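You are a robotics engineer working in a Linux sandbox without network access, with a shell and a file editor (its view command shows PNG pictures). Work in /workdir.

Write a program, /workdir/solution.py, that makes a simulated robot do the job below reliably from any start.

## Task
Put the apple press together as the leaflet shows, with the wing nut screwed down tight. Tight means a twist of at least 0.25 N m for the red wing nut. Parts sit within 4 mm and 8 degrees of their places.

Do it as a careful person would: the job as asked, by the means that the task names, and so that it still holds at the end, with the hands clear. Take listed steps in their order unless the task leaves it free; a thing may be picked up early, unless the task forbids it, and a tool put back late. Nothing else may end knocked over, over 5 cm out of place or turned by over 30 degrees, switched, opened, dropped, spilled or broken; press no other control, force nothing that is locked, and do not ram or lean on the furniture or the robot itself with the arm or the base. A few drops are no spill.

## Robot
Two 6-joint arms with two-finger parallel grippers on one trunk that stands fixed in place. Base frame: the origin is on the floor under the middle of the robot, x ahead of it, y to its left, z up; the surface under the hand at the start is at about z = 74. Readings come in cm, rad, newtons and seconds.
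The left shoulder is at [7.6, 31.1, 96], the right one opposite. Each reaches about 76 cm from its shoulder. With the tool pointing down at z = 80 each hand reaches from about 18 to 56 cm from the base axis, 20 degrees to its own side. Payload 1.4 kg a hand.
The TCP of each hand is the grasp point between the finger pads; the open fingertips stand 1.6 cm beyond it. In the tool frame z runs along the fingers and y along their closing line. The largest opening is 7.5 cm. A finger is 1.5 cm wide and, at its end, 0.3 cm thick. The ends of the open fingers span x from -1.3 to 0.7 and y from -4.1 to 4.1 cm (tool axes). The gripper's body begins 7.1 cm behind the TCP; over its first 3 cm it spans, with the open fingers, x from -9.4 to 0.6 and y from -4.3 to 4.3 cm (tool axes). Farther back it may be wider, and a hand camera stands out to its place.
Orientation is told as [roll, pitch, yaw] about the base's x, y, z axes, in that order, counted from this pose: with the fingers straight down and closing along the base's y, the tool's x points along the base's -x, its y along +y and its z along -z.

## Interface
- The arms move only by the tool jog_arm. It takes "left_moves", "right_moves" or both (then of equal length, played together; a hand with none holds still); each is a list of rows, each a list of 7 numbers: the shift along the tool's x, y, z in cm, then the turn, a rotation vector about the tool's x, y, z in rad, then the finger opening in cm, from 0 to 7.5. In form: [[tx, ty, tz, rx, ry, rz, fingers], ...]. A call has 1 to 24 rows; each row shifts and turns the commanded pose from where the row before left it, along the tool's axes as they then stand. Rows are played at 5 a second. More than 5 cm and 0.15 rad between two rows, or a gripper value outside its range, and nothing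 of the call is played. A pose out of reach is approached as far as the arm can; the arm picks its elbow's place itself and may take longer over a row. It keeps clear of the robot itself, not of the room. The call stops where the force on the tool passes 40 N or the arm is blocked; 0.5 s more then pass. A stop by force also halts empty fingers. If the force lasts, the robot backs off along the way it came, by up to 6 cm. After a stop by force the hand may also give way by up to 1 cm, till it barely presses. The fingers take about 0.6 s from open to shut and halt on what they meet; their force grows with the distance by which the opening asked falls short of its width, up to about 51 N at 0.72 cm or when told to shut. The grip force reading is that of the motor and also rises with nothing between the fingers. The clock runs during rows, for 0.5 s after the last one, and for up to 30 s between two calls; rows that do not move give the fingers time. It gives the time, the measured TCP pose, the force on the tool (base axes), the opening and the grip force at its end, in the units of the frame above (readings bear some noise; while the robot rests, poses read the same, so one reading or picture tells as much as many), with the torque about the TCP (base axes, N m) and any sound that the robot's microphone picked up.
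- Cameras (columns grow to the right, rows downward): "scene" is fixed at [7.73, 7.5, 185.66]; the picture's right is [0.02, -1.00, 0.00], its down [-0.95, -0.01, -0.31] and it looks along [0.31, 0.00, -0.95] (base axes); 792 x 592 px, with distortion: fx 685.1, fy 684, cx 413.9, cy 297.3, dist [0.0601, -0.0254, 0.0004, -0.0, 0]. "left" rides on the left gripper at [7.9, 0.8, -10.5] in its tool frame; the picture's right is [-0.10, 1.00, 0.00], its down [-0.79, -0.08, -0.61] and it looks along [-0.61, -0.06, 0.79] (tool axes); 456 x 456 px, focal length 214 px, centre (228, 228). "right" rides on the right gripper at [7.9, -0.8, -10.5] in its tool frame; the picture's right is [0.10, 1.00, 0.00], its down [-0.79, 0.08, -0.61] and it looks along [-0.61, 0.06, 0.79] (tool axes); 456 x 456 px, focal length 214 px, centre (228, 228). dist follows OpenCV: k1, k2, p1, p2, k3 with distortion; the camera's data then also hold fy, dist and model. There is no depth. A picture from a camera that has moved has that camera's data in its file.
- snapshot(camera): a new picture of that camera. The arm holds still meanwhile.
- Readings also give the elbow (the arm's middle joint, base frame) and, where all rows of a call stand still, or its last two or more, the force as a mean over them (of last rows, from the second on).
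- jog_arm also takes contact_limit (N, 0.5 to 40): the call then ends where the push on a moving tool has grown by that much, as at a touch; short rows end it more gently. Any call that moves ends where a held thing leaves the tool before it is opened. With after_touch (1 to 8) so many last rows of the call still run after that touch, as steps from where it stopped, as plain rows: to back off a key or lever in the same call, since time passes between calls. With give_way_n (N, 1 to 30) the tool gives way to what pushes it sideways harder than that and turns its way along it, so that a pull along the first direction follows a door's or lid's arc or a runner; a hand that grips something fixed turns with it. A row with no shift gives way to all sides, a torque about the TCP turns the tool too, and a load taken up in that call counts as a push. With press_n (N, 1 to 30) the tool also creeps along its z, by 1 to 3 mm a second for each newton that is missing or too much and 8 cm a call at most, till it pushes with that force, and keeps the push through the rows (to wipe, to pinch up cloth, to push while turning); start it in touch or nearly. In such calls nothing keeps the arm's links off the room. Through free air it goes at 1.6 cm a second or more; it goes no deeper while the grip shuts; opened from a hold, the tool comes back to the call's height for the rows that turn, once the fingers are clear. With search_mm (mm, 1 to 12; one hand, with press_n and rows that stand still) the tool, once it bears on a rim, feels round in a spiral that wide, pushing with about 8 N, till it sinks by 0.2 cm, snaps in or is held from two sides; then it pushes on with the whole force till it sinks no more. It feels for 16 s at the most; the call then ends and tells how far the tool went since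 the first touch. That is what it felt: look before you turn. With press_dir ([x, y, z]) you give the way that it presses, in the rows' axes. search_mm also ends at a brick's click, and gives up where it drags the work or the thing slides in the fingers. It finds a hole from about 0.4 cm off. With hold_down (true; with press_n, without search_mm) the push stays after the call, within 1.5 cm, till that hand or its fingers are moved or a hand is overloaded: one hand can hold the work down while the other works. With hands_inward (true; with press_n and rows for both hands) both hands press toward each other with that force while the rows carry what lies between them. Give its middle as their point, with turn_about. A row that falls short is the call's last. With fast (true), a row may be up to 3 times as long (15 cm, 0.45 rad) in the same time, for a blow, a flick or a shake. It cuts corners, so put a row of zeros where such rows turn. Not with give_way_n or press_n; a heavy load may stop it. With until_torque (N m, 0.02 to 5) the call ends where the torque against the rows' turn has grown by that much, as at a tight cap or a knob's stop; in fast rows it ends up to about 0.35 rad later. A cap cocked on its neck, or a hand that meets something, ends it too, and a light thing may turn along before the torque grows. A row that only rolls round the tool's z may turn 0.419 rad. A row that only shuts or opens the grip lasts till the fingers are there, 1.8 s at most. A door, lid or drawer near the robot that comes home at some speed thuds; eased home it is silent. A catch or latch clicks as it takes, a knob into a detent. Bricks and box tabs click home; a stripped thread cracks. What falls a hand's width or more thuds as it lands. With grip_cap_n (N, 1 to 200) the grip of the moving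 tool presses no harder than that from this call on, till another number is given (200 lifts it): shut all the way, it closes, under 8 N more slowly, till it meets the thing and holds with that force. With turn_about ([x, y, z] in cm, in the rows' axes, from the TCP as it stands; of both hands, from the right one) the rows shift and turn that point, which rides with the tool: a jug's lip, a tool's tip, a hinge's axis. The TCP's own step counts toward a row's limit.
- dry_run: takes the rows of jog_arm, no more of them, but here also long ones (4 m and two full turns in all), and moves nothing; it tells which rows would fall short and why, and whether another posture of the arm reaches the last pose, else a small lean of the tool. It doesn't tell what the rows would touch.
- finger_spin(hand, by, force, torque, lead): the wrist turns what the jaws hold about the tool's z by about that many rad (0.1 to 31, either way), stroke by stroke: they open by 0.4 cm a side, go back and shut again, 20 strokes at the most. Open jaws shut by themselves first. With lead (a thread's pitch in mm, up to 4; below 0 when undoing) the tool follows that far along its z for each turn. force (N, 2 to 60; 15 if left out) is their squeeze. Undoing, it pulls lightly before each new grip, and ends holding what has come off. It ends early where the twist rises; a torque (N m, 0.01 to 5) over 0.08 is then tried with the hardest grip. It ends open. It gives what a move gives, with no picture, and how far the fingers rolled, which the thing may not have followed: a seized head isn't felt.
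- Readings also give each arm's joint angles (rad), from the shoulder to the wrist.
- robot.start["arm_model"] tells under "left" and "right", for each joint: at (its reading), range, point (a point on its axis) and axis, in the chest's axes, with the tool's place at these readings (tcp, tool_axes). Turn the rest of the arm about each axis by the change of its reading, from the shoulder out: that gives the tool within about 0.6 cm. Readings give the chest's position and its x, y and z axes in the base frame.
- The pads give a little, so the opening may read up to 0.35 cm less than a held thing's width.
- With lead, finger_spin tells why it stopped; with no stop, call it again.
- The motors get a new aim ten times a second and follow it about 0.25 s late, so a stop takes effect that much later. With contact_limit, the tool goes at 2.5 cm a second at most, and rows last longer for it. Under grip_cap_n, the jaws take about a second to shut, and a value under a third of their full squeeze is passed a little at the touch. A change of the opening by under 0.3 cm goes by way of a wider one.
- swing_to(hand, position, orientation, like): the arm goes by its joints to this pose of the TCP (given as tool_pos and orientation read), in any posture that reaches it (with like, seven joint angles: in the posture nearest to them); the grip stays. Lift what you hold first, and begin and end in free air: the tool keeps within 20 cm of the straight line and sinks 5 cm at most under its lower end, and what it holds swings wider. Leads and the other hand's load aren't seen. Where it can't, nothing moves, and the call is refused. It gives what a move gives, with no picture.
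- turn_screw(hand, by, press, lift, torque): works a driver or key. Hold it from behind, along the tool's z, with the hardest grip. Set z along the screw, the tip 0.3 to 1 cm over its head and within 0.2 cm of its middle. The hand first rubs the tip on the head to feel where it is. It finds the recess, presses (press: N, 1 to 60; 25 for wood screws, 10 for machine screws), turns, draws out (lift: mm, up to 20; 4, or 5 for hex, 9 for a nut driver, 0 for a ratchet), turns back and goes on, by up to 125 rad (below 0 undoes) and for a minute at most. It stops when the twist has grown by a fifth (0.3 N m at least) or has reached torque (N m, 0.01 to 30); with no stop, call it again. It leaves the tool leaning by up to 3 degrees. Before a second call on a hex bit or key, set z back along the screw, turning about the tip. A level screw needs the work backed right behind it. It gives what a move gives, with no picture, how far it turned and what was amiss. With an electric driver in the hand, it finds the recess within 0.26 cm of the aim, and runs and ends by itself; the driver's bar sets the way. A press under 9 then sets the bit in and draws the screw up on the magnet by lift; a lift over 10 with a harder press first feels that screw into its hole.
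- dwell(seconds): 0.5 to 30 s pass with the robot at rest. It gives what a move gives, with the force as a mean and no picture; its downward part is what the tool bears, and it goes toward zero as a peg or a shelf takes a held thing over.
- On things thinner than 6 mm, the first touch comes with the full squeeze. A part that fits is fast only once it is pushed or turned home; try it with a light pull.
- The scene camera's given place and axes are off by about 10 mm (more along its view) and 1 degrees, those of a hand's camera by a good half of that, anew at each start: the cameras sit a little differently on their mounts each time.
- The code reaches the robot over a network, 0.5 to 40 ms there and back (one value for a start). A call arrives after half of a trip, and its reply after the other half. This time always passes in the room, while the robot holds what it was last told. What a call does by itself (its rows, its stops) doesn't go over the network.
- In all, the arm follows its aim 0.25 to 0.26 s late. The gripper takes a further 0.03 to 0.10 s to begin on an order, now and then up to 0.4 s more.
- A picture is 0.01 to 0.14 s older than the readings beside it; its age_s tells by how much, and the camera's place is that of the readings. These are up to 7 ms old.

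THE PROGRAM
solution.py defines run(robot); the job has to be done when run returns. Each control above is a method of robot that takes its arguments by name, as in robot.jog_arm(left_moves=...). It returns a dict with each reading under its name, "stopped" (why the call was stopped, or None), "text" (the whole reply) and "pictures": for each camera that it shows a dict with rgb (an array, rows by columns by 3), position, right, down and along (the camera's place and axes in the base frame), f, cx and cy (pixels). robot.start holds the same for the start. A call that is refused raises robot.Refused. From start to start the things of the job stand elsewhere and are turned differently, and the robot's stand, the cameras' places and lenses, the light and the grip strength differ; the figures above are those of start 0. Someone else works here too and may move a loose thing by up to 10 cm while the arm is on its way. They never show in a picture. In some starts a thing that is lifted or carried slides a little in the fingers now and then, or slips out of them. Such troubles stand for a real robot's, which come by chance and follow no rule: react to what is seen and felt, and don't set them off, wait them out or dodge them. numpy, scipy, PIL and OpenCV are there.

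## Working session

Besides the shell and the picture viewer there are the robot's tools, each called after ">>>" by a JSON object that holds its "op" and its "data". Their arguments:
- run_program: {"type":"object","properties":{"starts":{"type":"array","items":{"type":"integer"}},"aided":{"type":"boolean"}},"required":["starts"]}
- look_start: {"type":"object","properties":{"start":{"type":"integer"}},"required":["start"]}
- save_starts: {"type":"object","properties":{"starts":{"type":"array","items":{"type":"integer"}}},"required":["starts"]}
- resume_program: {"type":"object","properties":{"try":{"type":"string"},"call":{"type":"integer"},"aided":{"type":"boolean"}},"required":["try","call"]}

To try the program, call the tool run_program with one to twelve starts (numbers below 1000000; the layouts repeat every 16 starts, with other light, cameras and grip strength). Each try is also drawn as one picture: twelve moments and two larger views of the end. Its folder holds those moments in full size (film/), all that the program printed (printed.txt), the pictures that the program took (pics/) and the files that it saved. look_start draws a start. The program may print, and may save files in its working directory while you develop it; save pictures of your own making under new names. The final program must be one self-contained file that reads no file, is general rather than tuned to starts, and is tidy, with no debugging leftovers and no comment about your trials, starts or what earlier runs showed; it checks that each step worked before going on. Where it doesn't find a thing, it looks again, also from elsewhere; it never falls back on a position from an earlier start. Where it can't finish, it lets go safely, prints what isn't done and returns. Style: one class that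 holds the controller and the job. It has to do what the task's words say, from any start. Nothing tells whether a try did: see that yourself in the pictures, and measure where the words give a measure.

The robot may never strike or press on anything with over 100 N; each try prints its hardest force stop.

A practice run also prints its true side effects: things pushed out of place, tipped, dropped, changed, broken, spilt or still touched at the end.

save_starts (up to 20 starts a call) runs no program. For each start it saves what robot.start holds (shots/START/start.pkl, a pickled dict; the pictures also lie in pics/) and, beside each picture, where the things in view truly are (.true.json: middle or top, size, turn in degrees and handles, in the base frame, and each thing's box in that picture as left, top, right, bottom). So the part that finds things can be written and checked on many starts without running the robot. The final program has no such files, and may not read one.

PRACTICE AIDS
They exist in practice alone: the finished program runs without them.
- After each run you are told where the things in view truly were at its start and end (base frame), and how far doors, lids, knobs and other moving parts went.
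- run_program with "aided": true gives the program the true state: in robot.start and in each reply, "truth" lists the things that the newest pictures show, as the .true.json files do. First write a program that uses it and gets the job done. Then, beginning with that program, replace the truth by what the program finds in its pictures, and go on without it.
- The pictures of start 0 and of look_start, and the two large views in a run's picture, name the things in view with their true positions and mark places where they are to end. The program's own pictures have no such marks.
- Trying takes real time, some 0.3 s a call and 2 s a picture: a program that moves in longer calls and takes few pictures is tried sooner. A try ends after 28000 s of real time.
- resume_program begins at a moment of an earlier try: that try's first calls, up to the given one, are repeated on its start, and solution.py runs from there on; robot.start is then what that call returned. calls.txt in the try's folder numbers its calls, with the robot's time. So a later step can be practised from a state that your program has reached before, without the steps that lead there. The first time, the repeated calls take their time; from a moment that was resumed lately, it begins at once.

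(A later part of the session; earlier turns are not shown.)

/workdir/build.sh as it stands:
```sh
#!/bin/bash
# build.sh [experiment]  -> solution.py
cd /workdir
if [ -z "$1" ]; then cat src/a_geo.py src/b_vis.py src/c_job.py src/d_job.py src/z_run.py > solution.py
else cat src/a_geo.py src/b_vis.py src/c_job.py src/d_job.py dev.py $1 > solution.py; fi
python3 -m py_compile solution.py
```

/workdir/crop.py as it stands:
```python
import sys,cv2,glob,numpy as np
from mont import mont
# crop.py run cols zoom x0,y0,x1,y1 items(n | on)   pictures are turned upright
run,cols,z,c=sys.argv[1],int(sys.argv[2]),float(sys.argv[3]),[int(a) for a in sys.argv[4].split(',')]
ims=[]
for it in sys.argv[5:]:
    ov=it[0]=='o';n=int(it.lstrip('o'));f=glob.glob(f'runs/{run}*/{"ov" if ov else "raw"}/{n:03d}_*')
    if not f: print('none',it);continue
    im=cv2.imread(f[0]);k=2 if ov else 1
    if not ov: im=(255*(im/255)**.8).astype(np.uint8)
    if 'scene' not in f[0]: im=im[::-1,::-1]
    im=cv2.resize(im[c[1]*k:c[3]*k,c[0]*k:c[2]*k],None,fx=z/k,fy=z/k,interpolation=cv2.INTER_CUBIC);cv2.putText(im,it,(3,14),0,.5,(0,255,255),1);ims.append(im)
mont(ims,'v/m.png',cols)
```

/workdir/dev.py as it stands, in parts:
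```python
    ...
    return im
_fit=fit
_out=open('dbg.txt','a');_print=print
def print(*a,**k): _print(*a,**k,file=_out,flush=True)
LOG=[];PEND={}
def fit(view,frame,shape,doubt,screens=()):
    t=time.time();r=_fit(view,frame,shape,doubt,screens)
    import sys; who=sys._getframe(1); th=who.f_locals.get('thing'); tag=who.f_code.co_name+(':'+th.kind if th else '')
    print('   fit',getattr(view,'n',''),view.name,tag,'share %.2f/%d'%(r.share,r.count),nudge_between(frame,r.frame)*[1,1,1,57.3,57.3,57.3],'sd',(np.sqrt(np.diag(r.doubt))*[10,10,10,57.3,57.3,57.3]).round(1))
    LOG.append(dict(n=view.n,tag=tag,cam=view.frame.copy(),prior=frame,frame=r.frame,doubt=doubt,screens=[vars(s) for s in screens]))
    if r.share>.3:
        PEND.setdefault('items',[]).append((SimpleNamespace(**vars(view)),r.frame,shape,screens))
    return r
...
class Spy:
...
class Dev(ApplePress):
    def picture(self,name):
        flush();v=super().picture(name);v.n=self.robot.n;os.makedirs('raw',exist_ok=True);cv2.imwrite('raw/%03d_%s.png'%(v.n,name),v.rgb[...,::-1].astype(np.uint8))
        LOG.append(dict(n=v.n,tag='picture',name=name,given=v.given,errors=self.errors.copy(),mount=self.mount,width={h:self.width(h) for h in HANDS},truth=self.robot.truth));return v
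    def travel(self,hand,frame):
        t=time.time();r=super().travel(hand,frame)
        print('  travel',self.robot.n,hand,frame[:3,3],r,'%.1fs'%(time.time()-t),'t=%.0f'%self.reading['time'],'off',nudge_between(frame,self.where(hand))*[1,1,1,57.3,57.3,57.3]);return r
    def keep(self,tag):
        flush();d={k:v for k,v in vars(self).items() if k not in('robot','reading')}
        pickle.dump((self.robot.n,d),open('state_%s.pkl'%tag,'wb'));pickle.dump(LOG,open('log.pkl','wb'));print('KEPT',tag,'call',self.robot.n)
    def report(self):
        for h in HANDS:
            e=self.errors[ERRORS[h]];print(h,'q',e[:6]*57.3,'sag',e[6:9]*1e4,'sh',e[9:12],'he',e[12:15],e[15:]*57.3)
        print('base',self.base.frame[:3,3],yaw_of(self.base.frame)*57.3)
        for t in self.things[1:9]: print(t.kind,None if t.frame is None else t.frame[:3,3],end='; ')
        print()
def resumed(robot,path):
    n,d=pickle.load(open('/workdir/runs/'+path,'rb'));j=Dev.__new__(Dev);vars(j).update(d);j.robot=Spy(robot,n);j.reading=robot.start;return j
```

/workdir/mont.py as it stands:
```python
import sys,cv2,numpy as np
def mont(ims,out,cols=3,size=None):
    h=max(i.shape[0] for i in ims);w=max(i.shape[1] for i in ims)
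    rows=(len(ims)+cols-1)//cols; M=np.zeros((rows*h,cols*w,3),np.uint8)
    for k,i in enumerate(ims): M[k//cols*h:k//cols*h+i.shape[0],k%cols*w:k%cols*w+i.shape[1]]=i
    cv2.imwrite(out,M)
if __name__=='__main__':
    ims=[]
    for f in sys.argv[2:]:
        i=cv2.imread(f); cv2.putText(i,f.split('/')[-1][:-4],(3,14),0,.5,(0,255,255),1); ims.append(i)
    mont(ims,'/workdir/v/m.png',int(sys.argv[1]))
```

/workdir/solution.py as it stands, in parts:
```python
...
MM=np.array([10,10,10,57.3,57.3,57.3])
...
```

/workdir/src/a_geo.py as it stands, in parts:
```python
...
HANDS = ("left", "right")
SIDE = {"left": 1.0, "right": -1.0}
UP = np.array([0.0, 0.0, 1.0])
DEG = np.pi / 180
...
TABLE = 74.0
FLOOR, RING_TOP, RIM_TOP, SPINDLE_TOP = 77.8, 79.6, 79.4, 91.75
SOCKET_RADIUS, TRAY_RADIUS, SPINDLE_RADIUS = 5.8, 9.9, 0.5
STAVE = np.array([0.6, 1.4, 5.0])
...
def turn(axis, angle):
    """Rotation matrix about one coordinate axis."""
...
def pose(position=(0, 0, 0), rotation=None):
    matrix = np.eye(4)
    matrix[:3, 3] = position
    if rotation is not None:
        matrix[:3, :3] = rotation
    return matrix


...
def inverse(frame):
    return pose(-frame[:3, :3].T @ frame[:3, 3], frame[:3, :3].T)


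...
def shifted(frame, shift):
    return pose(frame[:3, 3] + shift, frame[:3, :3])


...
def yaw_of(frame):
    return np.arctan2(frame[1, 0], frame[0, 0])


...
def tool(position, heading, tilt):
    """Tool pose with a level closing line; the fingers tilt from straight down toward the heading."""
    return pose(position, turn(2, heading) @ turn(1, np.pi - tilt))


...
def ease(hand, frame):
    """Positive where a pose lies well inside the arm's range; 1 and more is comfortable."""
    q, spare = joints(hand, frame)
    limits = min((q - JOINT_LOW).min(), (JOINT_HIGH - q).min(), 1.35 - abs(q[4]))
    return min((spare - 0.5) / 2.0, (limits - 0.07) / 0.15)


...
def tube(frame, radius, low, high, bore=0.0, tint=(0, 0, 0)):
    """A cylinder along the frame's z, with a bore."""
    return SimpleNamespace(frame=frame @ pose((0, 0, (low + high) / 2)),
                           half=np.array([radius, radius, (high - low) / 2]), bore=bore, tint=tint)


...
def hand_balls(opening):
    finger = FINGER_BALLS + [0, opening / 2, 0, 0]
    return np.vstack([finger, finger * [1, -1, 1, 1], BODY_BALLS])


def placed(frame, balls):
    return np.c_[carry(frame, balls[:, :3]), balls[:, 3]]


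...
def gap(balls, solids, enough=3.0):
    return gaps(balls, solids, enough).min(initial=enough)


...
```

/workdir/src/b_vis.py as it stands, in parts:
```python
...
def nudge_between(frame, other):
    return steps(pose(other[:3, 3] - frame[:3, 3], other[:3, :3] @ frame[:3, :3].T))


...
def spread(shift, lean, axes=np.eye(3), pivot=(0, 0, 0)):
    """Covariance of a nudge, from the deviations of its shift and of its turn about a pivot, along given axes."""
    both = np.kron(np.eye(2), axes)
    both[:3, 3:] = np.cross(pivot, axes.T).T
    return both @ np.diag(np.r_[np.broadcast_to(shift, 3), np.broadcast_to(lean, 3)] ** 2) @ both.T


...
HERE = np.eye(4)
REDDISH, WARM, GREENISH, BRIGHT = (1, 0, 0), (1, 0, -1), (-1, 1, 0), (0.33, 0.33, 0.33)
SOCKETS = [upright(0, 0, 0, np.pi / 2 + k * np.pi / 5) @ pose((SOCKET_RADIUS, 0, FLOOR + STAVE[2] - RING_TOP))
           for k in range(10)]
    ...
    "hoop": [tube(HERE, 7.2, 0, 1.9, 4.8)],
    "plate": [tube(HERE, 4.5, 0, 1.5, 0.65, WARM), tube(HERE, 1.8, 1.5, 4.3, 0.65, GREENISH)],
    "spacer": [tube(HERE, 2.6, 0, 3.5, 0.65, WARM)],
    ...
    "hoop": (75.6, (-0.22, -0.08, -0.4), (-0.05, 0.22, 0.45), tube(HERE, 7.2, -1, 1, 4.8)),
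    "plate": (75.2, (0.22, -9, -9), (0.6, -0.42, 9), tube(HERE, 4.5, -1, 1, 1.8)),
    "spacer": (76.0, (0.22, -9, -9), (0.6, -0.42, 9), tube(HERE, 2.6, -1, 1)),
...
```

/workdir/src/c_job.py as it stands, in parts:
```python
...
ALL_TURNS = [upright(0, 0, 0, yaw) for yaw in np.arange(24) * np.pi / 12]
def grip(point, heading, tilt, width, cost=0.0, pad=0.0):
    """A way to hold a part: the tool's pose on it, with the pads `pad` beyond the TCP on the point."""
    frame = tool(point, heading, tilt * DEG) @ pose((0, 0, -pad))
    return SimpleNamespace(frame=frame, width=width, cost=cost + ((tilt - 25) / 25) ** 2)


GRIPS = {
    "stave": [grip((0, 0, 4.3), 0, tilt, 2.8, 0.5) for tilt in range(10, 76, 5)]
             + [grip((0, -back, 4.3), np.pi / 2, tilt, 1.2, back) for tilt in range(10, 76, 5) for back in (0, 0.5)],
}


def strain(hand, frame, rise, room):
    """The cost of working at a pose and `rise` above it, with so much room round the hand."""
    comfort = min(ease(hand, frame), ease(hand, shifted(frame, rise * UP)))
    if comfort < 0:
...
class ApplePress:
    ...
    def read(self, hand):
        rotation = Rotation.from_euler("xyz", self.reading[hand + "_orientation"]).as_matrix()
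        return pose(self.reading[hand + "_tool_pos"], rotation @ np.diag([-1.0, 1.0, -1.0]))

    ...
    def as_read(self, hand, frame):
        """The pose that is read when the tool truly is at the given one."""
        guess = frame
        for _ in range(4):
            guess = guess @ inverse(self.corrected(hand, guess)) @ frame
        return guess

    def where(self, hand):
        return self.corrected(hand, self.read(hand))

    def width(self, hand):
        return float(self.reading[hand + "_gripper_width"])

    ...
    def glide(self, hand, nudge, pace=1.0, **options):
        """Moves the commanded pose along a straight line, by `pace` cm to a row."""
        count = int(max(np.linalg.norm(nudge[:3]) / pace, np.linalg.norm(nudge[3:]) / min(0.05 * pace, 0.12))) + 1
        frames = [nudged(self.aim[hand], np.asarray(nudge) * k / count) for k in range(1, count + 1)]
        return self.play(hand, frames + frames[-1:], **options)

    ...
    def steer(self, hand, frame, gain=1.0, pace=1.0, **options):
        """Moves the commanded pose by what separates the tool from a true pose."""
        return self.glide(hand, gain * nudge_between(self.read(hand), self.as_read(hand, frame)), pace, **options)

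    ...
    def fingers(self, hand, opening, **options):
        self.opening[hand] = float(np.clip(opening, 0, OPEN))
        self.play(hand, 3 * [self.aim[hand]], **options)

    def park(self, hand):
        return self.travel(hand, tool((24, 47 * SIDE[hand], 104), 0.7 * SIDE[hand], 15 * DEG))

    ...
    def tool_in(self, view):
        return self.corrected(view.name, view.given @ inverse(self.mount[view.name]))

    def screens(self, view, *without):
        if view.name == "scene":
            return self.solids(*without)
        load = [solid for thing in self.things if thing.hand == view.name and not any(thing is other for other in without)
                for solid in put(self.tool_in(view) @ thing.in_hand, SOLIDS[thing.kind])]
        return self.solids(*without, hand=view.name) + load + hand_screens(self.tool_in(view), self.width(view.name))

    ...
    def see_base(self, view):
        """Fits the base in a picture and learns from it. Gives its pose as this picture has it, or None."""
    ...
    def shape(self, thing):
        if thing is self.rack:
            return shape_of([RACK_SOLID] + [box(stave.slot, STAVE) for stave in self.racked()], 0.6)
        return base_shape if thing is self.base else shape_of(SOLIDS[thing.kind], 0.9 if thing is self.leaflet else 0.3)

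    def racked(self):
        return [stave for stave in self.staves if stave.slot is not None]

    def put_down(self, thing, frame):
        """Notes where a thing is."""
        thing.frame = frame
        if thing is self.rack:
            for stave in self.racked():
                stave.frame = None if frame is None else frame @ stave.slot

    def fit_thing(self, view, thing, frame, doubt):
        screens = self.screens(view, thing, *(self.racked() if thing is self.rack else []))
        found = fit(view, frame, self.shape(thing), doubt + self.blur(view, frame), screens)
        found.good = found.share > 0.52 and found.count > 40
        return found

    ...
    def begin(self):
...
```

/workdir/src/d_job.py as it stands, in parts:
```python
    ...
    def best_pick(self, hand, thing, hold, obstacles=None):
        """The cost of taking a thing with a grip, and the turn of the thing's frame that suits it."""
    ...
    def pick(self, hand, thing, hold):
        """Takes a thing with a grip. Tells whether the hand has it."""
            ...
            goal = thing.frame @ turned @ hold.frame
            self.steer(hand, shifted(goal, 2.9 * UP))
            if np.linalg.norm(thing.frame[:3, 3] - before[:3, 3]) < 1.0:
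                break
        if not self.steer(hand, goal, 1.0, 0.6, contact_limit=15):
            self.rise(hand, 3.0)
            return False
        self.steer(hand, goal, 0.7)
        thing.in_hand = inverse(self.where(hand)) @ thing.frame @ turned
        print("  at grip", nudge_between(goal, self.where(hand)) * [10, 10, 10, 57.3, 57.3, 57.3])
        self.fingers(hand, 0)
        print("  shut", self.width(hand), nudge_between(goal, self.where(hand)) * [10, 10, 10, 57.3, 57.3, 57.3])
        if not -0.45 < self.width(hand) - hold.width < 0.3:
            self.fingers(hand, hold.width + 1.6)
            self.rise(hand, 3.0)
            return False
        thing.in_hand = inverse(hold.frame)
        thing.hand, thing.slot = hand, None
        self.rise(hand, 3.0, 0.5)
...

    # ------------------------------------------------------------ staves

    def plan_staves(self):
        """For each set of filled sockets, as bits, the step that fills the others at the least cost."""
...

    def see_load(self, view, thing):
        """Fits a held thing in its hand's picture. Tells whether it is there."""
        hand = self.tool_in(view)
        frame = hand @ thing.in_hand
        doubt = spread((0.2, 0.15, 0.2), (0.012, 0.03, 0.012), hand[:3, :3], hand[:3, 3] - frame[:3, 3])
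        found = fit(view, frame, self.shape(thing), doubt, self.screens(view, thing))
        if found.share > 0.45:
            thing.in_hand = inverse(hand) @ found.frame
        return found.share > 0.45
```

View /workdir/v/m.png

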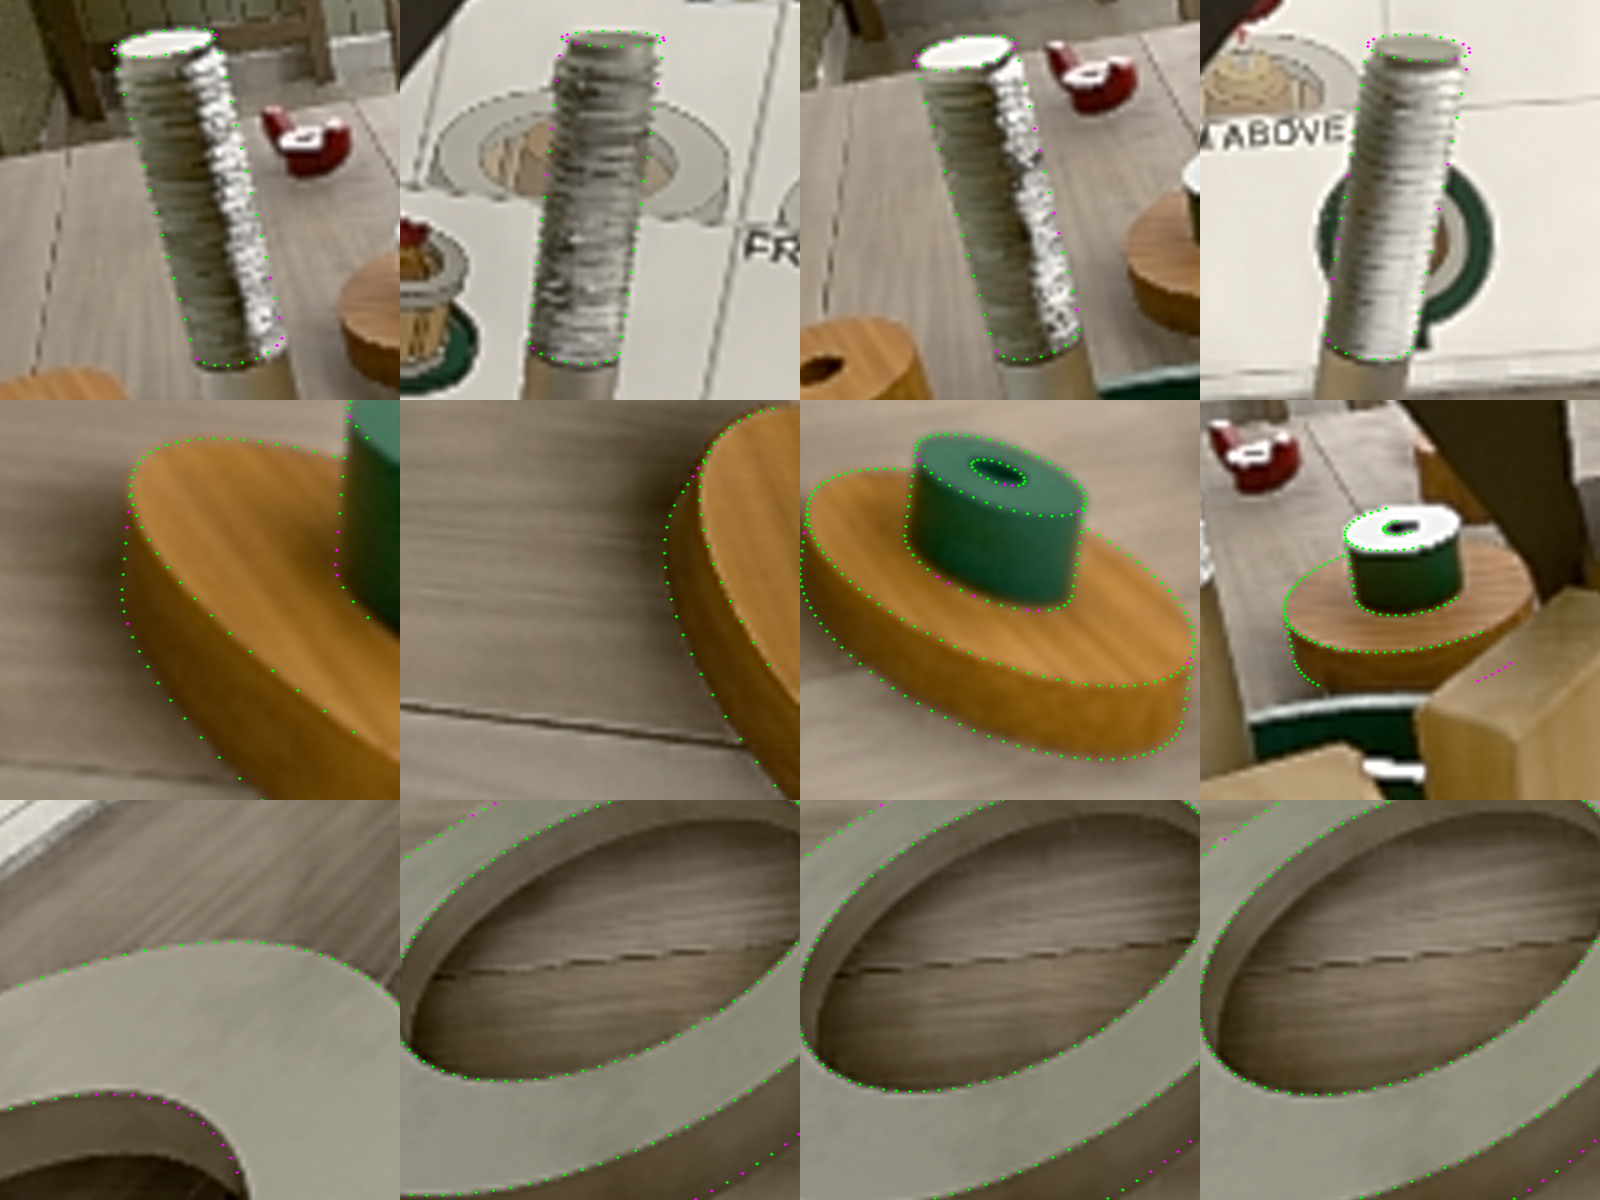

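```bash
cd /workdir
python3 - <<'EOF'
s=open('src/a_geo.py').read()
s=s.replace("= 77.8, 79.6","= 78.0, 79.6").replace("5.8, 9.9, 0.5","5.8, 9.9, 0.6")
open('src/a_geo.py','w').write(s)
s=open('src/b_vis.py').read()
s=s.replace("[tube(HERE, 4.5, 0, 1.5, 0.65, WARM), tube(HERE, 1.8, 1.5, 4.3, 0.65, GREENISH)]","[tube(HERE, 4.5, 0, 1.8, 0.65, WARM), tube(HERE, 2.0, 1.8, 4.3, 0.65)]")
s=s.replace("tube(HERE, 4.5, -1, 1, 1.8))","tube(HERE, 4.5, -1, 1, 2.0))")
open('src/b_vis.py','w').write(s)
s=open('src/c_job.py').read()
s=s.replace("""for back in (0, 0.5)],
}""","""for back in (0, 0.5)],
    "hoop": [grip((0, side * 5.9, 1.25), 0, tilt, 2.4, pad=0.7) for tilt in range(5, 56, 5) for side in (1, -1)],
    "plate": [grip((0, 0, 3.2), 0, tilt, 4.0, pad=0.7) for tilt in range(10, 61, 5)],
    "spacer": [grip((0, 0, 2.3), 0, tilt, 5.2, pad=0.7) for tilt in range(10, 61, 5)],
    "collar": [grip((0, 0, 0.95), 0, tilt, 3.6, pad=1.1) for tilt in range(10, 61, 5)],
    "nut": [grip((0, 0, 1.1), 0, tilt, 2.5, pad=0.9) for tilt in range(10, 61, 5)],
}""")
open('src/c_job.py','w').write(s)
s=open('src/d_job.py').read()
s=s[:s.index("    def see_load")]
s=s.replace("""        print("  at grip", nudge_between(goal, self.where(hand)) * [10, 10, 10, 57.3, 57.3, 57.3])
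""","").replace("""        thing.in_hand = inverse(self.where(hand)) @ thing.frame @ turned
""","")
s=s.replace("""    # ------------------------------------------------------------ staves
""",'''    # ------------------------------------------------------------ putting in

    def see_load(self, view, thing):
        """Fits a held thing in its hand's picture. Tells whether it is there."""
        hand = self.tool_in(view)
        frame = hand @ thing.in_hand
        doubt = spread((0.2, 0.15, 0.2), (0.015, 0.03, 0.015), hand[:3, :3], hand[:3, 3] - frame[:3, 3])
        found = fit(view, frame, self.shape(thing), doubt, self.screens(view, thing))
        if found.share > 0.45:
            thing.in_hand = inverse(hand) @ found.frame
        return found.share > 0.45

    def load_at(self, thing):
        return self.where(thing.hand) @ thing.in_hand

    def lower(self, thing, goal, height, stride, gain):
        """Lowers a held part to a height over its goal, drawing it toward the goal's axis. Tells if nothing stops it."""
        def above(level):
            return self.as_read(hand, shifted(goal, level * UP) @ inverse(thing.in_hand))

        hand = thing.hand
        ordered = level = self.load_at(thing)[2, 3] - goal[2, 3]
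        while ordered > height + 0.01:
            following = max(height, ordered - stride)
            nudge = nudge_between(above(ordered), above(following)) + gain * nudge_between(self.read(hand), above(level))
            moved = self.glide(hand, nudge, 0.25)
            ordered, level = following, self.load_at(thing)[2, 3] - goal[2, 3]
            print("   lower", round(ordered * 10, 1), nudge_between(goal, self.load_at(thing)) * MM, self.reading[hand + "_force"])
            if not moved or level - ordered > 0.55:
                return False
        return True

    def insert(self, thing, place, mouth):
        """Starts a held part into a place, given in the base's frame, that it enters at the height `mouth` over it.

        Gives the place's pose, or None where the part doesn't go in.
        """
        hand = thing.hand
        if not self.travel(hand, shifted(self.base.frame @ place, (mouth + 1.3) * UP) @ inverse(thing.in_hand)):
            return None
        for attempt in range(10):
            view = self.picture(hand)
            base = self.see_base(view)
            if not self.see_load(view, thing):
                return None
            goal = (self.base.frame if base is None else base) @ place
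            goal = goal @ pose(0.07 * np.sqrt(attempt) * turn(2, 2.4 * attempt)[:, 0])
            print("  seen", nudge_between(goal, self.load_at(thing)) * MM)
            self.steer(hand, shifted(goal, (mouth + 1.1) * UP) @ inverse(thing.in_hand))
            if self.lower(thing, goal, mouth + 0.15, 0.32, 0.6) and self.lower(thing, goal, mouth - 0.9, 0.35, 0.2):
                return goal
            self.steer(hand, shifted(goal, (mouth + 1.1) * UP) @ inverse(thing.in_hand))
        return None

    def let_go(self, thing, frame, rise):
        hand = thing.hand
        self.fingers(hand, self.width(hand) + 0.9)
        thing.hand = None
        self.put_down(thing, frame)
        self.glide(hand, nudge_between(self.read(hand), self.as_read(hand, shifted(self.where(hand), rise * UP))), 0.7)

    def check(self, hand, thing):
        view = self.picture(hand)
        base = self.see_base(view)
        found = self.fit_thing(view, thing, thing.frame, spread((0.05, 0.05, 0.4), (0.01, 0.01, 0.01)))
        return found

    def plan_part(self, thing, seat, mouth):
        """The best hand and grip to bring a round part to its seat, its place in the base's frame and where to let go."""
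        best = SimpleNamespace(cost=np.inf)
        for hand in HANDS:
            obstacles = self.obstacles(hand, thing)
            for hold in GRIPS[thing.kind]:
                price = hold.cost + self.best_pick(hand, thing, hold, obstacles)[0]
                balls = hand_balls(hold.width + 0.8)
                for turned in ALL_TURNS if price < best.cost else []:
                    place = pose((0, 0, seat - RING_TOP)) @ turned
                    frame = self.base.frame @ place @ hold.frame
                    if ease(hand, shifted(frame, (mouth + 1.3) * UP)) < 0:
                        continue
                    cost, early = np.inf, None
                    for level in np.linspace(mouth - 1.0, 0, int(mouth) + 2):
                        lowered = shifted(frame, level * UP)
                        here = strain(hand, lowered, mouth + 1.3 - level, gap(placed(lowered, balls), obstacles, 1.0))
                        if not np.isfinite(here):
                            break
                        cost, early = min((cost, early), (float(price + here + 0.5 * level), level))
                    if cost < best.cost:
                        best = SimpleNamespace(cost=cost, hand=hand, hold=hold, place=place, early=early)
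        return best

    def set_part(self, thing, seat, entry):
        mouth = entry - seat
        way = self.plan_part(thing, seat, mouth)
        print("PART", thing.kind, way.hand, round(np.arccos(-way.hold.frame[2, 2]) / DEG), round(yaw_of(way.place) / DEG), way.cost, way.early)
        if not self.pick(way.hand, thing, way.hold):
            return False
        goal = self.insert(thing, way.place, mouth)
        if goal is None:
            return False
        self.lower(thing, goal, way.early or -0.5, 1.0 if mouth > 3 else 0.4, 0.0)
        self.let_go(thing, goal, max(3.0, SPINDLE_TOP + 3.0 - self.where(way.hand)[2, 3]))
        self.check(way.hand, thing)
        self.park(way.hand)
        return True

    # ------------------------------------------------------------ staves
''')
s+='''    def set_staves(self):
        plan, state, last = self.plan_staves(), 0, None
        while state < 1023:
            way = plan[state]
            print("STAVE", way.socket, way.hand, way.hold.width, round(np.arccos(-way.hold.frame[2, 2]) / DEG), way.early)
            if last not in (None, way.hand):
                self.park(last)
            last = way.hand
            stave = min(self.racked(), key=lambda stave: self.best_pick(way.hand, stave, way.hold)[0]
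                        - 0.2 * SIDE[way.hand] * stave.frame[1, 3])
            if not self.pick(way.hand, stave, way.hold):
                raise RuntimeError("pick")
            goal = self.insert(stave, SOCKETS[way.socket] @ way.turned, RING_TOP - FLOOR)
            if goal is None:
                raise RuntimeError("insert")
            self.lower(stave, goal, way.early or -0.4, 0.6, 0.0)
            self.let_go(stave, goal, 3.3 - way.early)
            self.check(way.hand, stave)
            state |= 1 << way.socket
        self.park(last)
'''
open('src/d_job.py','w').write(s)
s=open('dev.py').read()
s=s.replace("_fit=fit\n","_fit=fit\nMM=np.array([10,10,10,57.3,57.3,57.3])\n")
open('dev.py','w').write(s)
EOF
cat > x3.py <<'EOF'
def run(robot):
    j=Dev(Spy(robot))
    try:
        j.begin();j.report();j.keep('cal');j.set_staves();j.keep('staves')
        hoop=j.parts[0];w=j.plan_part(hoop,87.0,1.0);print(w.hand,w.cost);h=w.hand
        j.pick(h,hoop,w.hold);j.keep('hoop');j.picture(h)
        j.travel(h,tool((45,18,108),-.6,85*DEG));j.picture(h);j.picture('scene')
        o='right';c=j.load_at(hoop)[:3,3]
        for f in (tool(c+[0,-17,3],1.2,75*DEG),tool(c+[3,-20,-3],1.3,85*DEG)):
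            if ease(o,f)>0 and j.travel(o,f): j.picture(o)
    finally: j.keep('end')
EOF
./build.sh x3.py
```

```text
(no output)
```

>>> {"op": "run_program", "data": {"starts": [0], "aided": true}}

```text
start 0: the program ran to its end; ended at 532 s after 309 calls; force stops 0; side effects: ap hoop is still touched; picture: runs/009_start0/film.png
truly, at the start (base frame, cm): beech stave middle [44.8, 30.9, 80.0], turned -101.0 degrees; beech stave middle [44.0, 26.7, 80.0], turned -101.0 degrees; beech stave middle [43.3, 22.6, 80.0], turned -101.0 degrees; beech stave middle [42.5, 18.5, 80.0], turned -101.0 degrees; beech stave middle [41.7, 14.3, 80.0], turned -101.0 degrees; beech stave middle [38.9, 32.0, 80.0], turned -101.0 degrees; beech stave middle [38.1, 27.8, 80.0], turned -101.0 degrees; beech stave middle [37.4, 23.7, 80.0], turned -101.0 degrees; beech stave middle [36.6, 19.6, 80.0], turned -101.0 degrees; beech stave middle [35.8, 15.4, 80.0], turned -101.0 degrees; steel hoop middle [57.1, 15.8, 74.9], turned 90.0 degrees; round pressing plate middle [42.3, -25.1, 76.1], turned -16.0 degrees; spacer block middle [36.5, -35.9, 75.7], turned -136.0 degrees; spacer block middle [56.1, -20.1, 75.7], turned -73.0 degrees; brass thrust collar middle [31.6, -11.3, 74.6], turned -32.0 degrees; red wing nut middle [45.5, -43.9, 75.5], turned -56.0 degrees
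truly, at the end (base frame, cm): beech stave middle [49.4, 2.3, 83.0], turned -90.0 degrees; beech stave middle [44.0, -5.3, 83.0], turned -162.0 degrees; beech stave middle [55.0, -1.7, 83.0], turned -161.0 degrees; beech stave middle [49.5, -9.3, 83.0], turned -90.0 degrees; beech stave middle [53.0, -8.2, 83.0], turned -54.0 degrees; beech stave middle [46.1, 1.2, 83.0], turned -54.0 degrees; beech stave middle [44.0, -1.7, 83.0], turned 162.0 degrees; beech stave middle [55.1, -5.3, 83.0], turned -18.0 degrees; beech stave middle [52.9, 1.2, 83.0], turned -125.0 degrees; beech stave middle [46.2, -8.2, 83.0], turned -126.0 degrees; steel hoop middle [41.7, 13.5, 107.5], turned 55.0 degrees; round pressing plate middle [42.3, -25.1, 76.1], turned -16.0 degrees; spacer block middle [36.5, -35.9, 75.7], turned -136.0 degrees; spacer block middle [56.1, -20.1, 75.7], turned -73.0 degrees; brass thrust collar middle [31.6, -11.3, 74.6], turned -32.0 degrees; green press base middle [48.2, -3.5, 82.9], turned -90.0 degrees
```

```bash
cd /workdir; sed -n '/KEPT cal/,$p' runs/009_start0/dbg.txt | grep -v "lower\|see_base share 0.[78]\|travel" | cut -c1-150
```

```text
KEPT cal call 39
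plan cost 8.732147740880956
STAVE 1 left 1.2 30 0.0
   fit 42 left fit_thing:rack share 0.64/452 [-0.2   0.16 -0.39  0.56  0.13 -0.38] sd [0.1 0.1 0.1 0.1 0.1 0.1]
  shut 1.09 [ 0.07 -0.62 -1.14  0.3  -0.09 -0.22]
   fit 50 left see_load:stave share 0.87/67 [ 0.08 -0.    0.15 -0.06 -0.07  0.28] sd [0.9 0.5 0.8 0.3 0.6 0.4]
  seen [ 1.3  -1.05 30.57 -0.29 -0.14  0.49]
   fit 64 left fit_thing:stave share 0.87/71 [ 0.04  0.01 -0.04  0.22 -0.1  -0.13] sd [1.5 0.8 0.9 0.3 0.4 0.5]
STAVE 0 left 1.2 25 0.0
   fit 67 left fit_thing:rack share 0.57/309 [ 0.11  0.14  0.04 -0.09 -0.06  0.24] sd [0.1 0.1 0.1 0.1 0.1 0.1]
  shut 1.12 [ 0.34 -0.04  0.05 -0.04 -0.16 -0.28]
   fit 74 left see_load:stave share 0.83/44 [ 0.01 -0.04  0.02  0.12 -0.04  0.3 ] sd [1.1 0.2 0.9 0.2 0.6 0.5]
  seen [-1.68 -0.8  31.67  0.07  0.16  0.2 ]
   fit 87 left fit_thing:stave share 0.89/45 [ 0.05  0.01 -0.03 -0.04  0.02 -0.05] sd [1.6 0.2 1.  0.2 0.5 0.5]
STAVE 2 left 1.2 25 0.0
   fit 90 left fit_thing:rack share 0.66/427 [-0.07 -0.12 -0.   -0.07 -0.02  0.03] sd [0.1 0.1 0.1 0.1 0.1 0.1]
  shut 1.12 [-0.26 -0.05 -1.05  0.02 -0.12 -0.25]
   fit 99 left see_load:stave share 0.80/41 [-0.06 -0.    0.1   0.94  0.65 -0.12] sd [0.8 1.6 0.8 0.7 0.4 0.6]
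  seen [ 1.45  0.2  30.37  1.37  0.28 -0.09]
   fit 113 left fit_thing:stave share 0.76/51 [ 0.02 -0.03 -0.1   0.27 -0.02  0.26] sd [0.8 1.5 1.1 0.5 0.3 0.4]
STAVE 3 left 1.2 25 0.0
   fit 117 left fit_thing:rack share 0.56/304 [-0.05  0.14  0.01  0.08  0.09  0.08] sd [0.1 0.1 0.1 0.1 0.1 0.1]
  shut 1.12 [-0.6   0.5  -1.46  0.15  0.03 -0.05]
   fit 125 left see_load:stave share 0.91/41 [-0.02 -0.08  0.21  0.41  0.29 -0.05] sd [0.3 1.8 0.7 0.8 0.2 0.6]
  seen [-1.49 -3.43 31.54  0.42  0.49  0.43]
   fit 138 left fit_thing:stave share 0.87/26 [-0.02 -0.02 -0.02 -0.    0.03  0.02] sd [0.5 1.7 1.  0.5 0.5 0.5]
STAVE 7 left 2.8 40 0.0
   fit 141 left fit_thing:rack share 0.70/238 [-0.19 -0.2   0.09  0.21  0.18  0.14] sd [0.1 0.3 0.1 0.1 0.1 0.1]
  shut 2.69 [ 0.5  -1.16 -0.4  -0.35 -0.21 -0.04]
   fit 150 left see_load:stave share 0.89/41 [-0.01 -0.05  0.17 -0.19 -0.27  0.04] sd [0.9 0.3 0.2 0.3 0.8 0.8]
  seen [-1.5  -1.87 31.27 -0.13 -0.33  0.23]
   fit 162 left fit_thing:stave share 0.83/36 [-0.05 -0.07  0.04  0.11 -0.2  -0.06] sd [2.1 0.7 0.8 0.3 0.6 0.6]
STAVE 8 left 1.2 45 0.0
   fit 165 left fit_thing:rack share 0.60/226 [ 0.26  0.14  0.06 -0.21 -0.24  0.12] sd [0.2 0.1 0.1 0.1 0.1 0.1]
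  shut 1.12 [ 0.91  0.05 -0.22 -0.14 -0.18  0.09]
   fit 172 left see_load:stave share 0.81/66 [ 0.01 -0.1   0.06 -0.36  0.36 -1.42] sd [0.2 0.7 0.5 1.1 0.3 0.3]
  seen [ 1.89  0.73 31.33 -0.05  0.42 -0.57]
   fit 185 left fit_thing:stave share 0.81/71 [ 0.19 -0.1  -0.02 -0.04 -0.06 -0.49] sd [0.4 1.9 0.6 0.6 0.2 0.4]
STAVE 9 left 1.2 30 0.0
   fit 188 left fit_thing:rack share 0.68/264 [ 0.06 -0.01  0.01 -0.15 -0.06 -0.08] sd [0.1 0.1 0.1 0.1 0.1 0.1]
  shut 1.09 [ 0.13  0.32 -0.88 -0.07  0.08 -0.1 ]
   fit 196 left see_load:stave share 0.87/45 [ 0.12 -0.14  0.03 -0.32  0.39 -0.69] sd [0.6 0.6 0.5 0.4 0.4 0.4]
  seen [ 3.63 -0.67 32.5  -0.19 -0.1  -0.64]
   fit 209 left fit_thing:stave share 0.81/45 [ 0.05  0.11  0.07 -0.07 -0.1   0.13] sd [1.4 1.2 0.9 0.3 0.4 0.6]
STAVE 6 right 1.2 50 0.0
   fit 215 right fit_thing:rack share 0.60/142 [ 0.18 -0.08  0.8  -0.12 -0.13 -0.28] sd [0.3 0.1 0.2 0.1 0.1 0.1]
  shut 1.12 [-0.04 -0.03 -1.1  -0.17 -0.06 -0.08]
   fit 223 right see_base share 0.68/203 [ 0.1  -0.05 -0.    0.07 -0.24 -0.28] sd [0.1 0.1 0.1 0.1 0.1 0.1]
   fit 223 right see_load:stave share 0.79/65 [ 0.08  0.07  0.48  0.33 -0.14  0.29] sd [0.6 0.5 0.2 0.7 0.8 0.3]
  seen [-1.59 -0.17 30.49  0.18  0.69  0.25]
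   fit 238 right fit_thing:stave share 0.70/73 [ 0.05  0.   -0.    0.07  0.14  0.13] sd [1.5 1.2 0.3 0.3 0.4 0.4]
STAVE 5 left 1.2 45 0.0
   fit 243 left fit_thing:rack share 0.68/120 [-0.35  0.05 -0.68 -0.27 -0.01 -0.19] sd [0.2 0.1 0.2 0.1 0.1 0.2]
  shut 1.12 [ 0.7   1.02 -0.43 -0.02  0.03  0.07]
   fit 251 left see_load:stave share 0.72/67 [ 0.17 -0.06 -0.09 -0.51 -0.6  -0.11] sd [0.7 0.1 0.4 0.2 1.1 0.4]
  seen [ 2.23 -0.16 27.16 -0.43 -0.68 -0.26]
   fit 264 left fit_thing:stave share 0.75/73 [ 0.04  0.07 -0.   -0.2  -0.05 -0.19] sd [1.8 0.2 0.6 0.2 0.5 0.4]
STAVE 4 left 1.2 30 0.0
   fit 268 left fit_thing:rack share 0.80/168 [ 0.23 -0.03 -0.08  0.12  0.01  0.4 ] sd [0.2 0.1 0.2 0.1 0.1 0.1]
  shut 1.09 [ 0.52 -0.95 -0.29 -0.05 -0.08 -0.15]
   fit 276 left see_load:stave share 0.92/40 [-0.06 -0.02  0.05  0.22  0.53  0.08] sd [1.4 1.4 0.7 0.6 0.6 0.6]
  seen [-0.96 -1.37 29.74  0.3   0.46  0.37]
   fit 289 left fit_thing:stave share 0.77/25 [-0.03  0.04  0.03  0.01 -0.08  0.22] sd [1.3 1.3 1.  0.6 0.5 0.5]
KEPT staves call 291
left 3.50076163454775
   fit 295 left fit_thing:hoop share 0.71/288 [ 0.12 -0.17 -0.5   0.46  0.17 -0.04] sd [0.1 0.1 0.1 0.1 0.1 1.2]
  shut 2.37 [ 1.79  1.55  1.46  0.29 -0.3   0.1 ]
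KEPT hoop call 300
KEPT end call 309
```

```bash
cd /workdir; ls runs/009_start0/raw | tail -7; python3 crop.py 009_start0 3 1.2 0,0,456,456 $(ls runs/009_start0/raw | tail -6 | grep -v scene | cut -c1-3) o295
```

```text
289_left.png
295_left.png
301_left.png
303_left.png
304_scene.png
307_right.png
309_right.png
```

View /workdir/v/m.png

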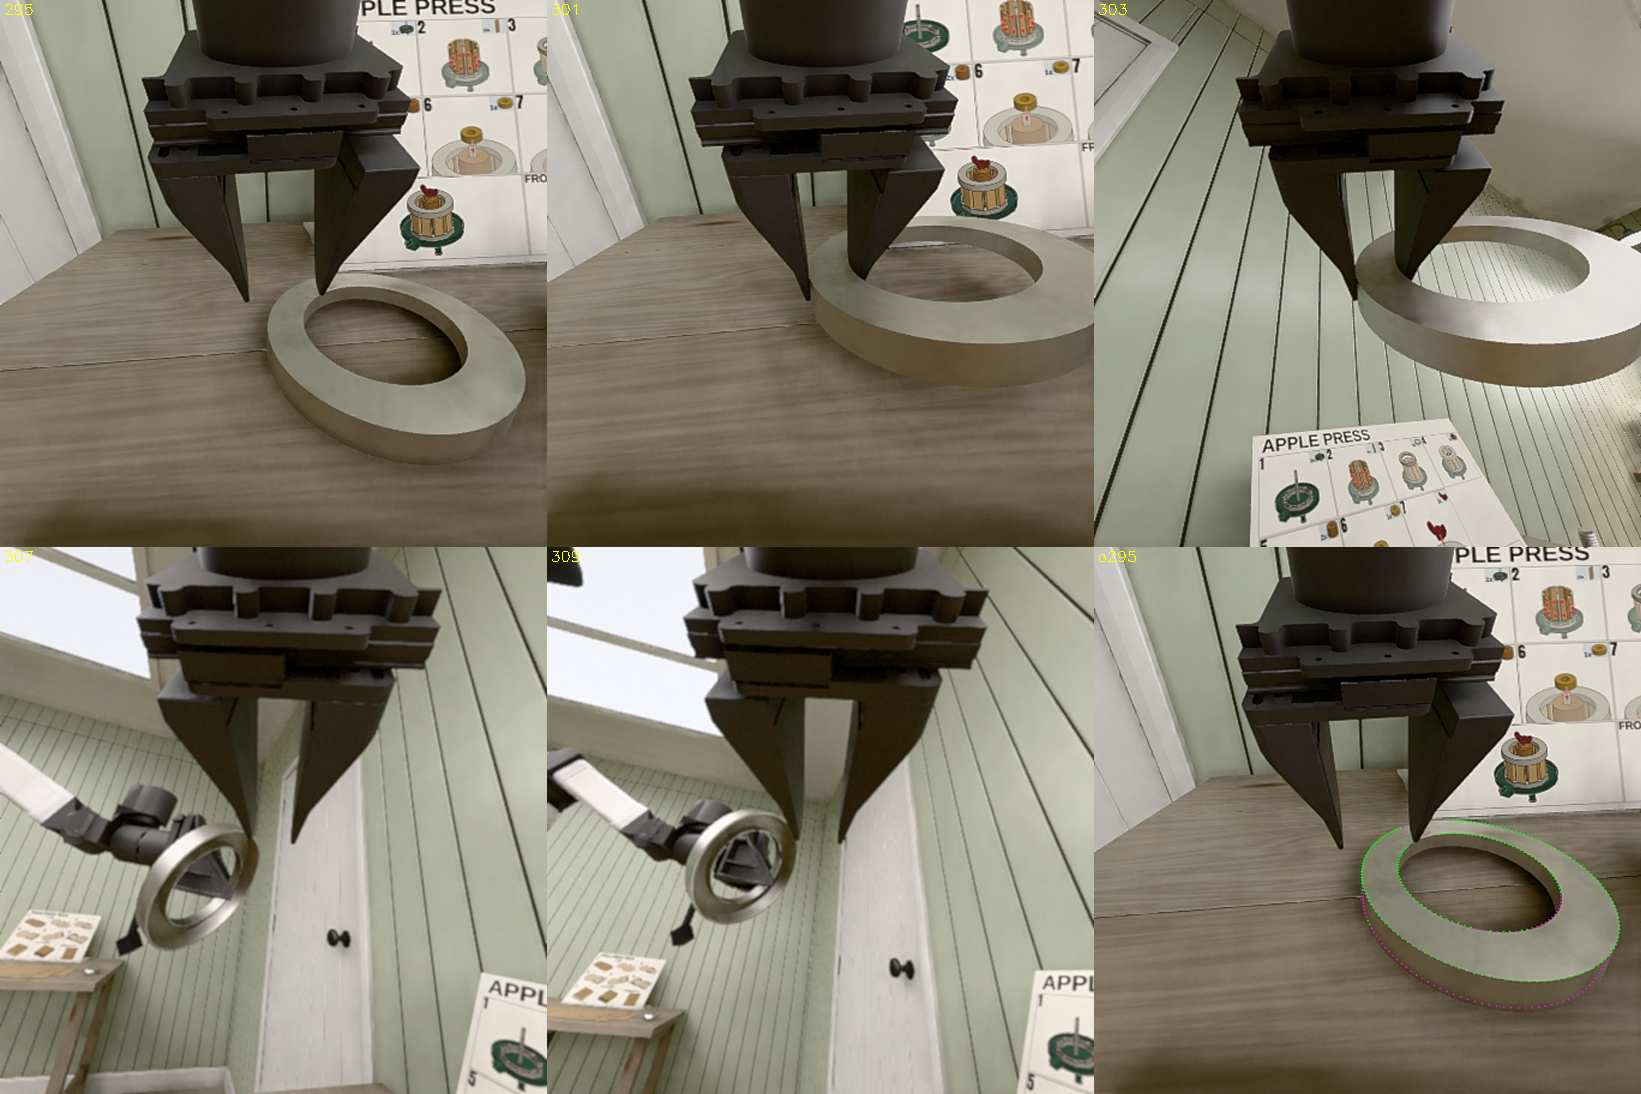

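```bash
cd /workdir; python3 crop.py 009_start0 2 5 100,205,230,345 307 309
```

```text
(no output)
```

View /workdir/v/m.png

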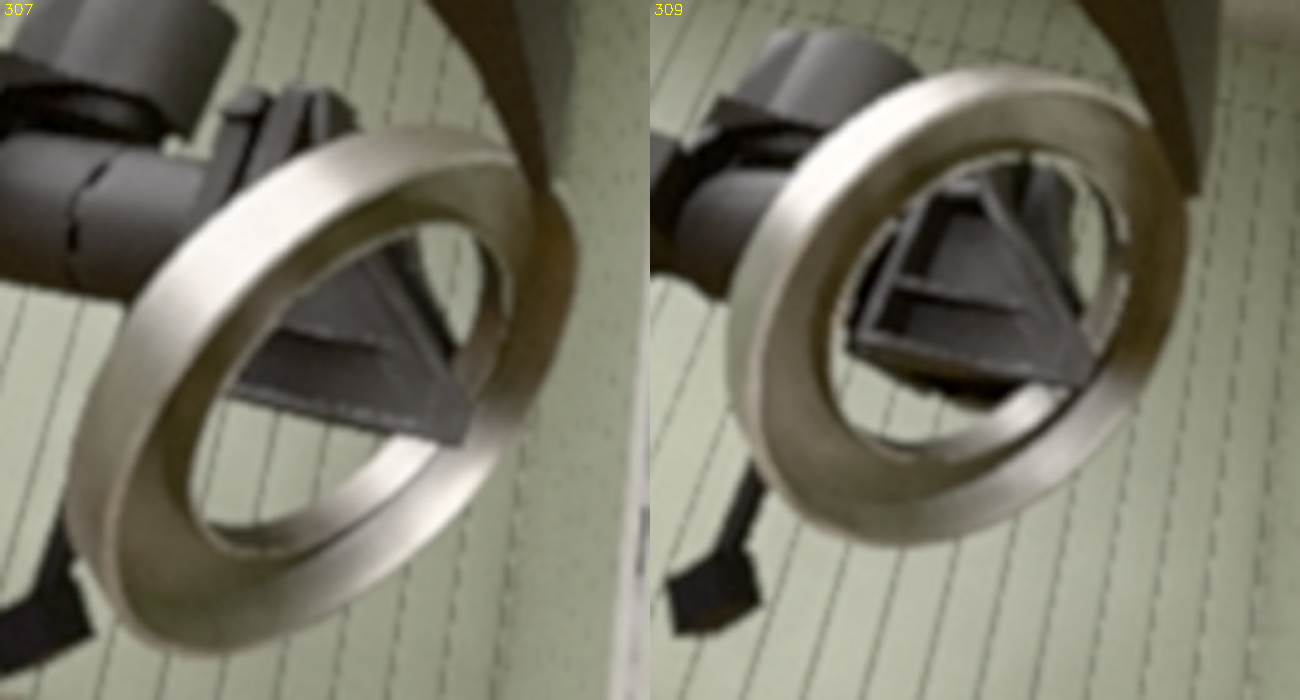

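```bash
cd /workdir; cat > x4.py <<'EOF'
def run(robot):
    j=resumed(robot,'009_start0/state_staves.pkl')
    try:
        for t,seat,entry in zip(j.parts[:5],(86.4,78.0,82.3,85.8,89.3),(88.0,91.75,91.75,91.75,91.75)):
            if not j.set_part(t,seat,entry): break
            j.keep(t.kind)
    finally: j.keep('end')
EOF
./build.sh x4.py; sed -n '288,293p' runs/009_start0/calls.txt | cut -c1-120
```

```text
288 493.8 s jog_arm
289 493.8 s snapshot
290 499.5 s jog_arm
291 503.2 s jog_arm
292 504.8 s jog_arm
293 510.2 s jog_arm
```

>>> {"op": "resume_program", "data": {"try": "009_start0", "call": 291, "aided": true}}

```text
start 0: the program ran to its end; ended at 746 s after 144 calls; force stops 0; side effects: none; picture: runs/010_start0/film.png
truly, at the start (base frame, cm): beech stave middle [44.8, 30.9, 80.0], turned -101.0 degrees; beech stave middle [44.0, 26.7, 80.0], turned -101.0 degrees; beech stave middle [43.3, 22.6, 80.0], turned -101.0 degrees; beech stave middle [42.5, 18.5, 80.0], turned -101.0 degrees; beech stave middle [41.7, 14.3, 80.0], turned -101.0 degrees; beech stave middle [38.9, 32.0, 80.0], turned -101.0 degrees; beech stave middle [38.1, 27.8, 80.0], turned -101.0 degrees; beech stave middle [37.4, 23.7, 80.0], turned -101.0 degrees; beech stave middle [36.6, 19.6, 80.0], turned -101.0 degrees; beech stave middle [35.8, 15.4, 80.0], turned -101.0 degrees; steel hoop middle [57.1, 15.8, 74.9], turned 90.0 degrees; round pressing plate middle [42.3, -25.1, 76.1], turned -16.0 degrees; spacer block middle [36.5, -35.9, 75.7], turned -136.0 degrees; spacer block middle [56.1, -20.1, 75.7], turned -73.0 degrees; brass thrust collar middle [31.6, -11.3, 74.6], turned -32.0 degrees; red wing nut middle [45.5, -43.9, 75.5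], turned -56.0 degrees
truly, at the end (base frame, cm): beech stave middle [49.5, 2.3, 83.0], turned -90.0 degrees; beech stave middle [44.0, -5.3, 83.0], turned -162.0 degrees; beech stave middle [55.0, -1.7, 83.0], turned -161.0 degrees; beech stave middle [49.5, -9.3, 83.0], turned -90.0 degrees; beech stave middle [53.0, -8.2, 83.0], turned -54.0 degrees; beech stave middle [46.1, 1.2, 83.0], turned -54.0 degrees; beech stave middle [44.0, -1.7, 83.0], turned 162.0 degrees; beech stave middle [55.1, -5.3, 83.0], turned -18.0 degrees; beech stave middle [52.9, 1.2, 83.0], turned -125.0 degrees; beech stave middle [46.1, -8.2, 83.0], turned -126.0 degrees; steel hoop middle [49.7, -3.4, 87.3], turned 94.0 degrees; round pressing plate middle [49.5, -3.5, 80.1], turned -2.0 degrees; spacer block middle [49.6, -3.6, 87.5], turned -136.0 degrees; spacer block middle [49.5, -3.5, 84.0], turned -30.0 degrees; brass thrust collar middle [49.5, -3.5, 89.9], turned -4.0 degrees; red wing nut middle [45.5, -43.9, 75.5], turned -56.0 degrees
```

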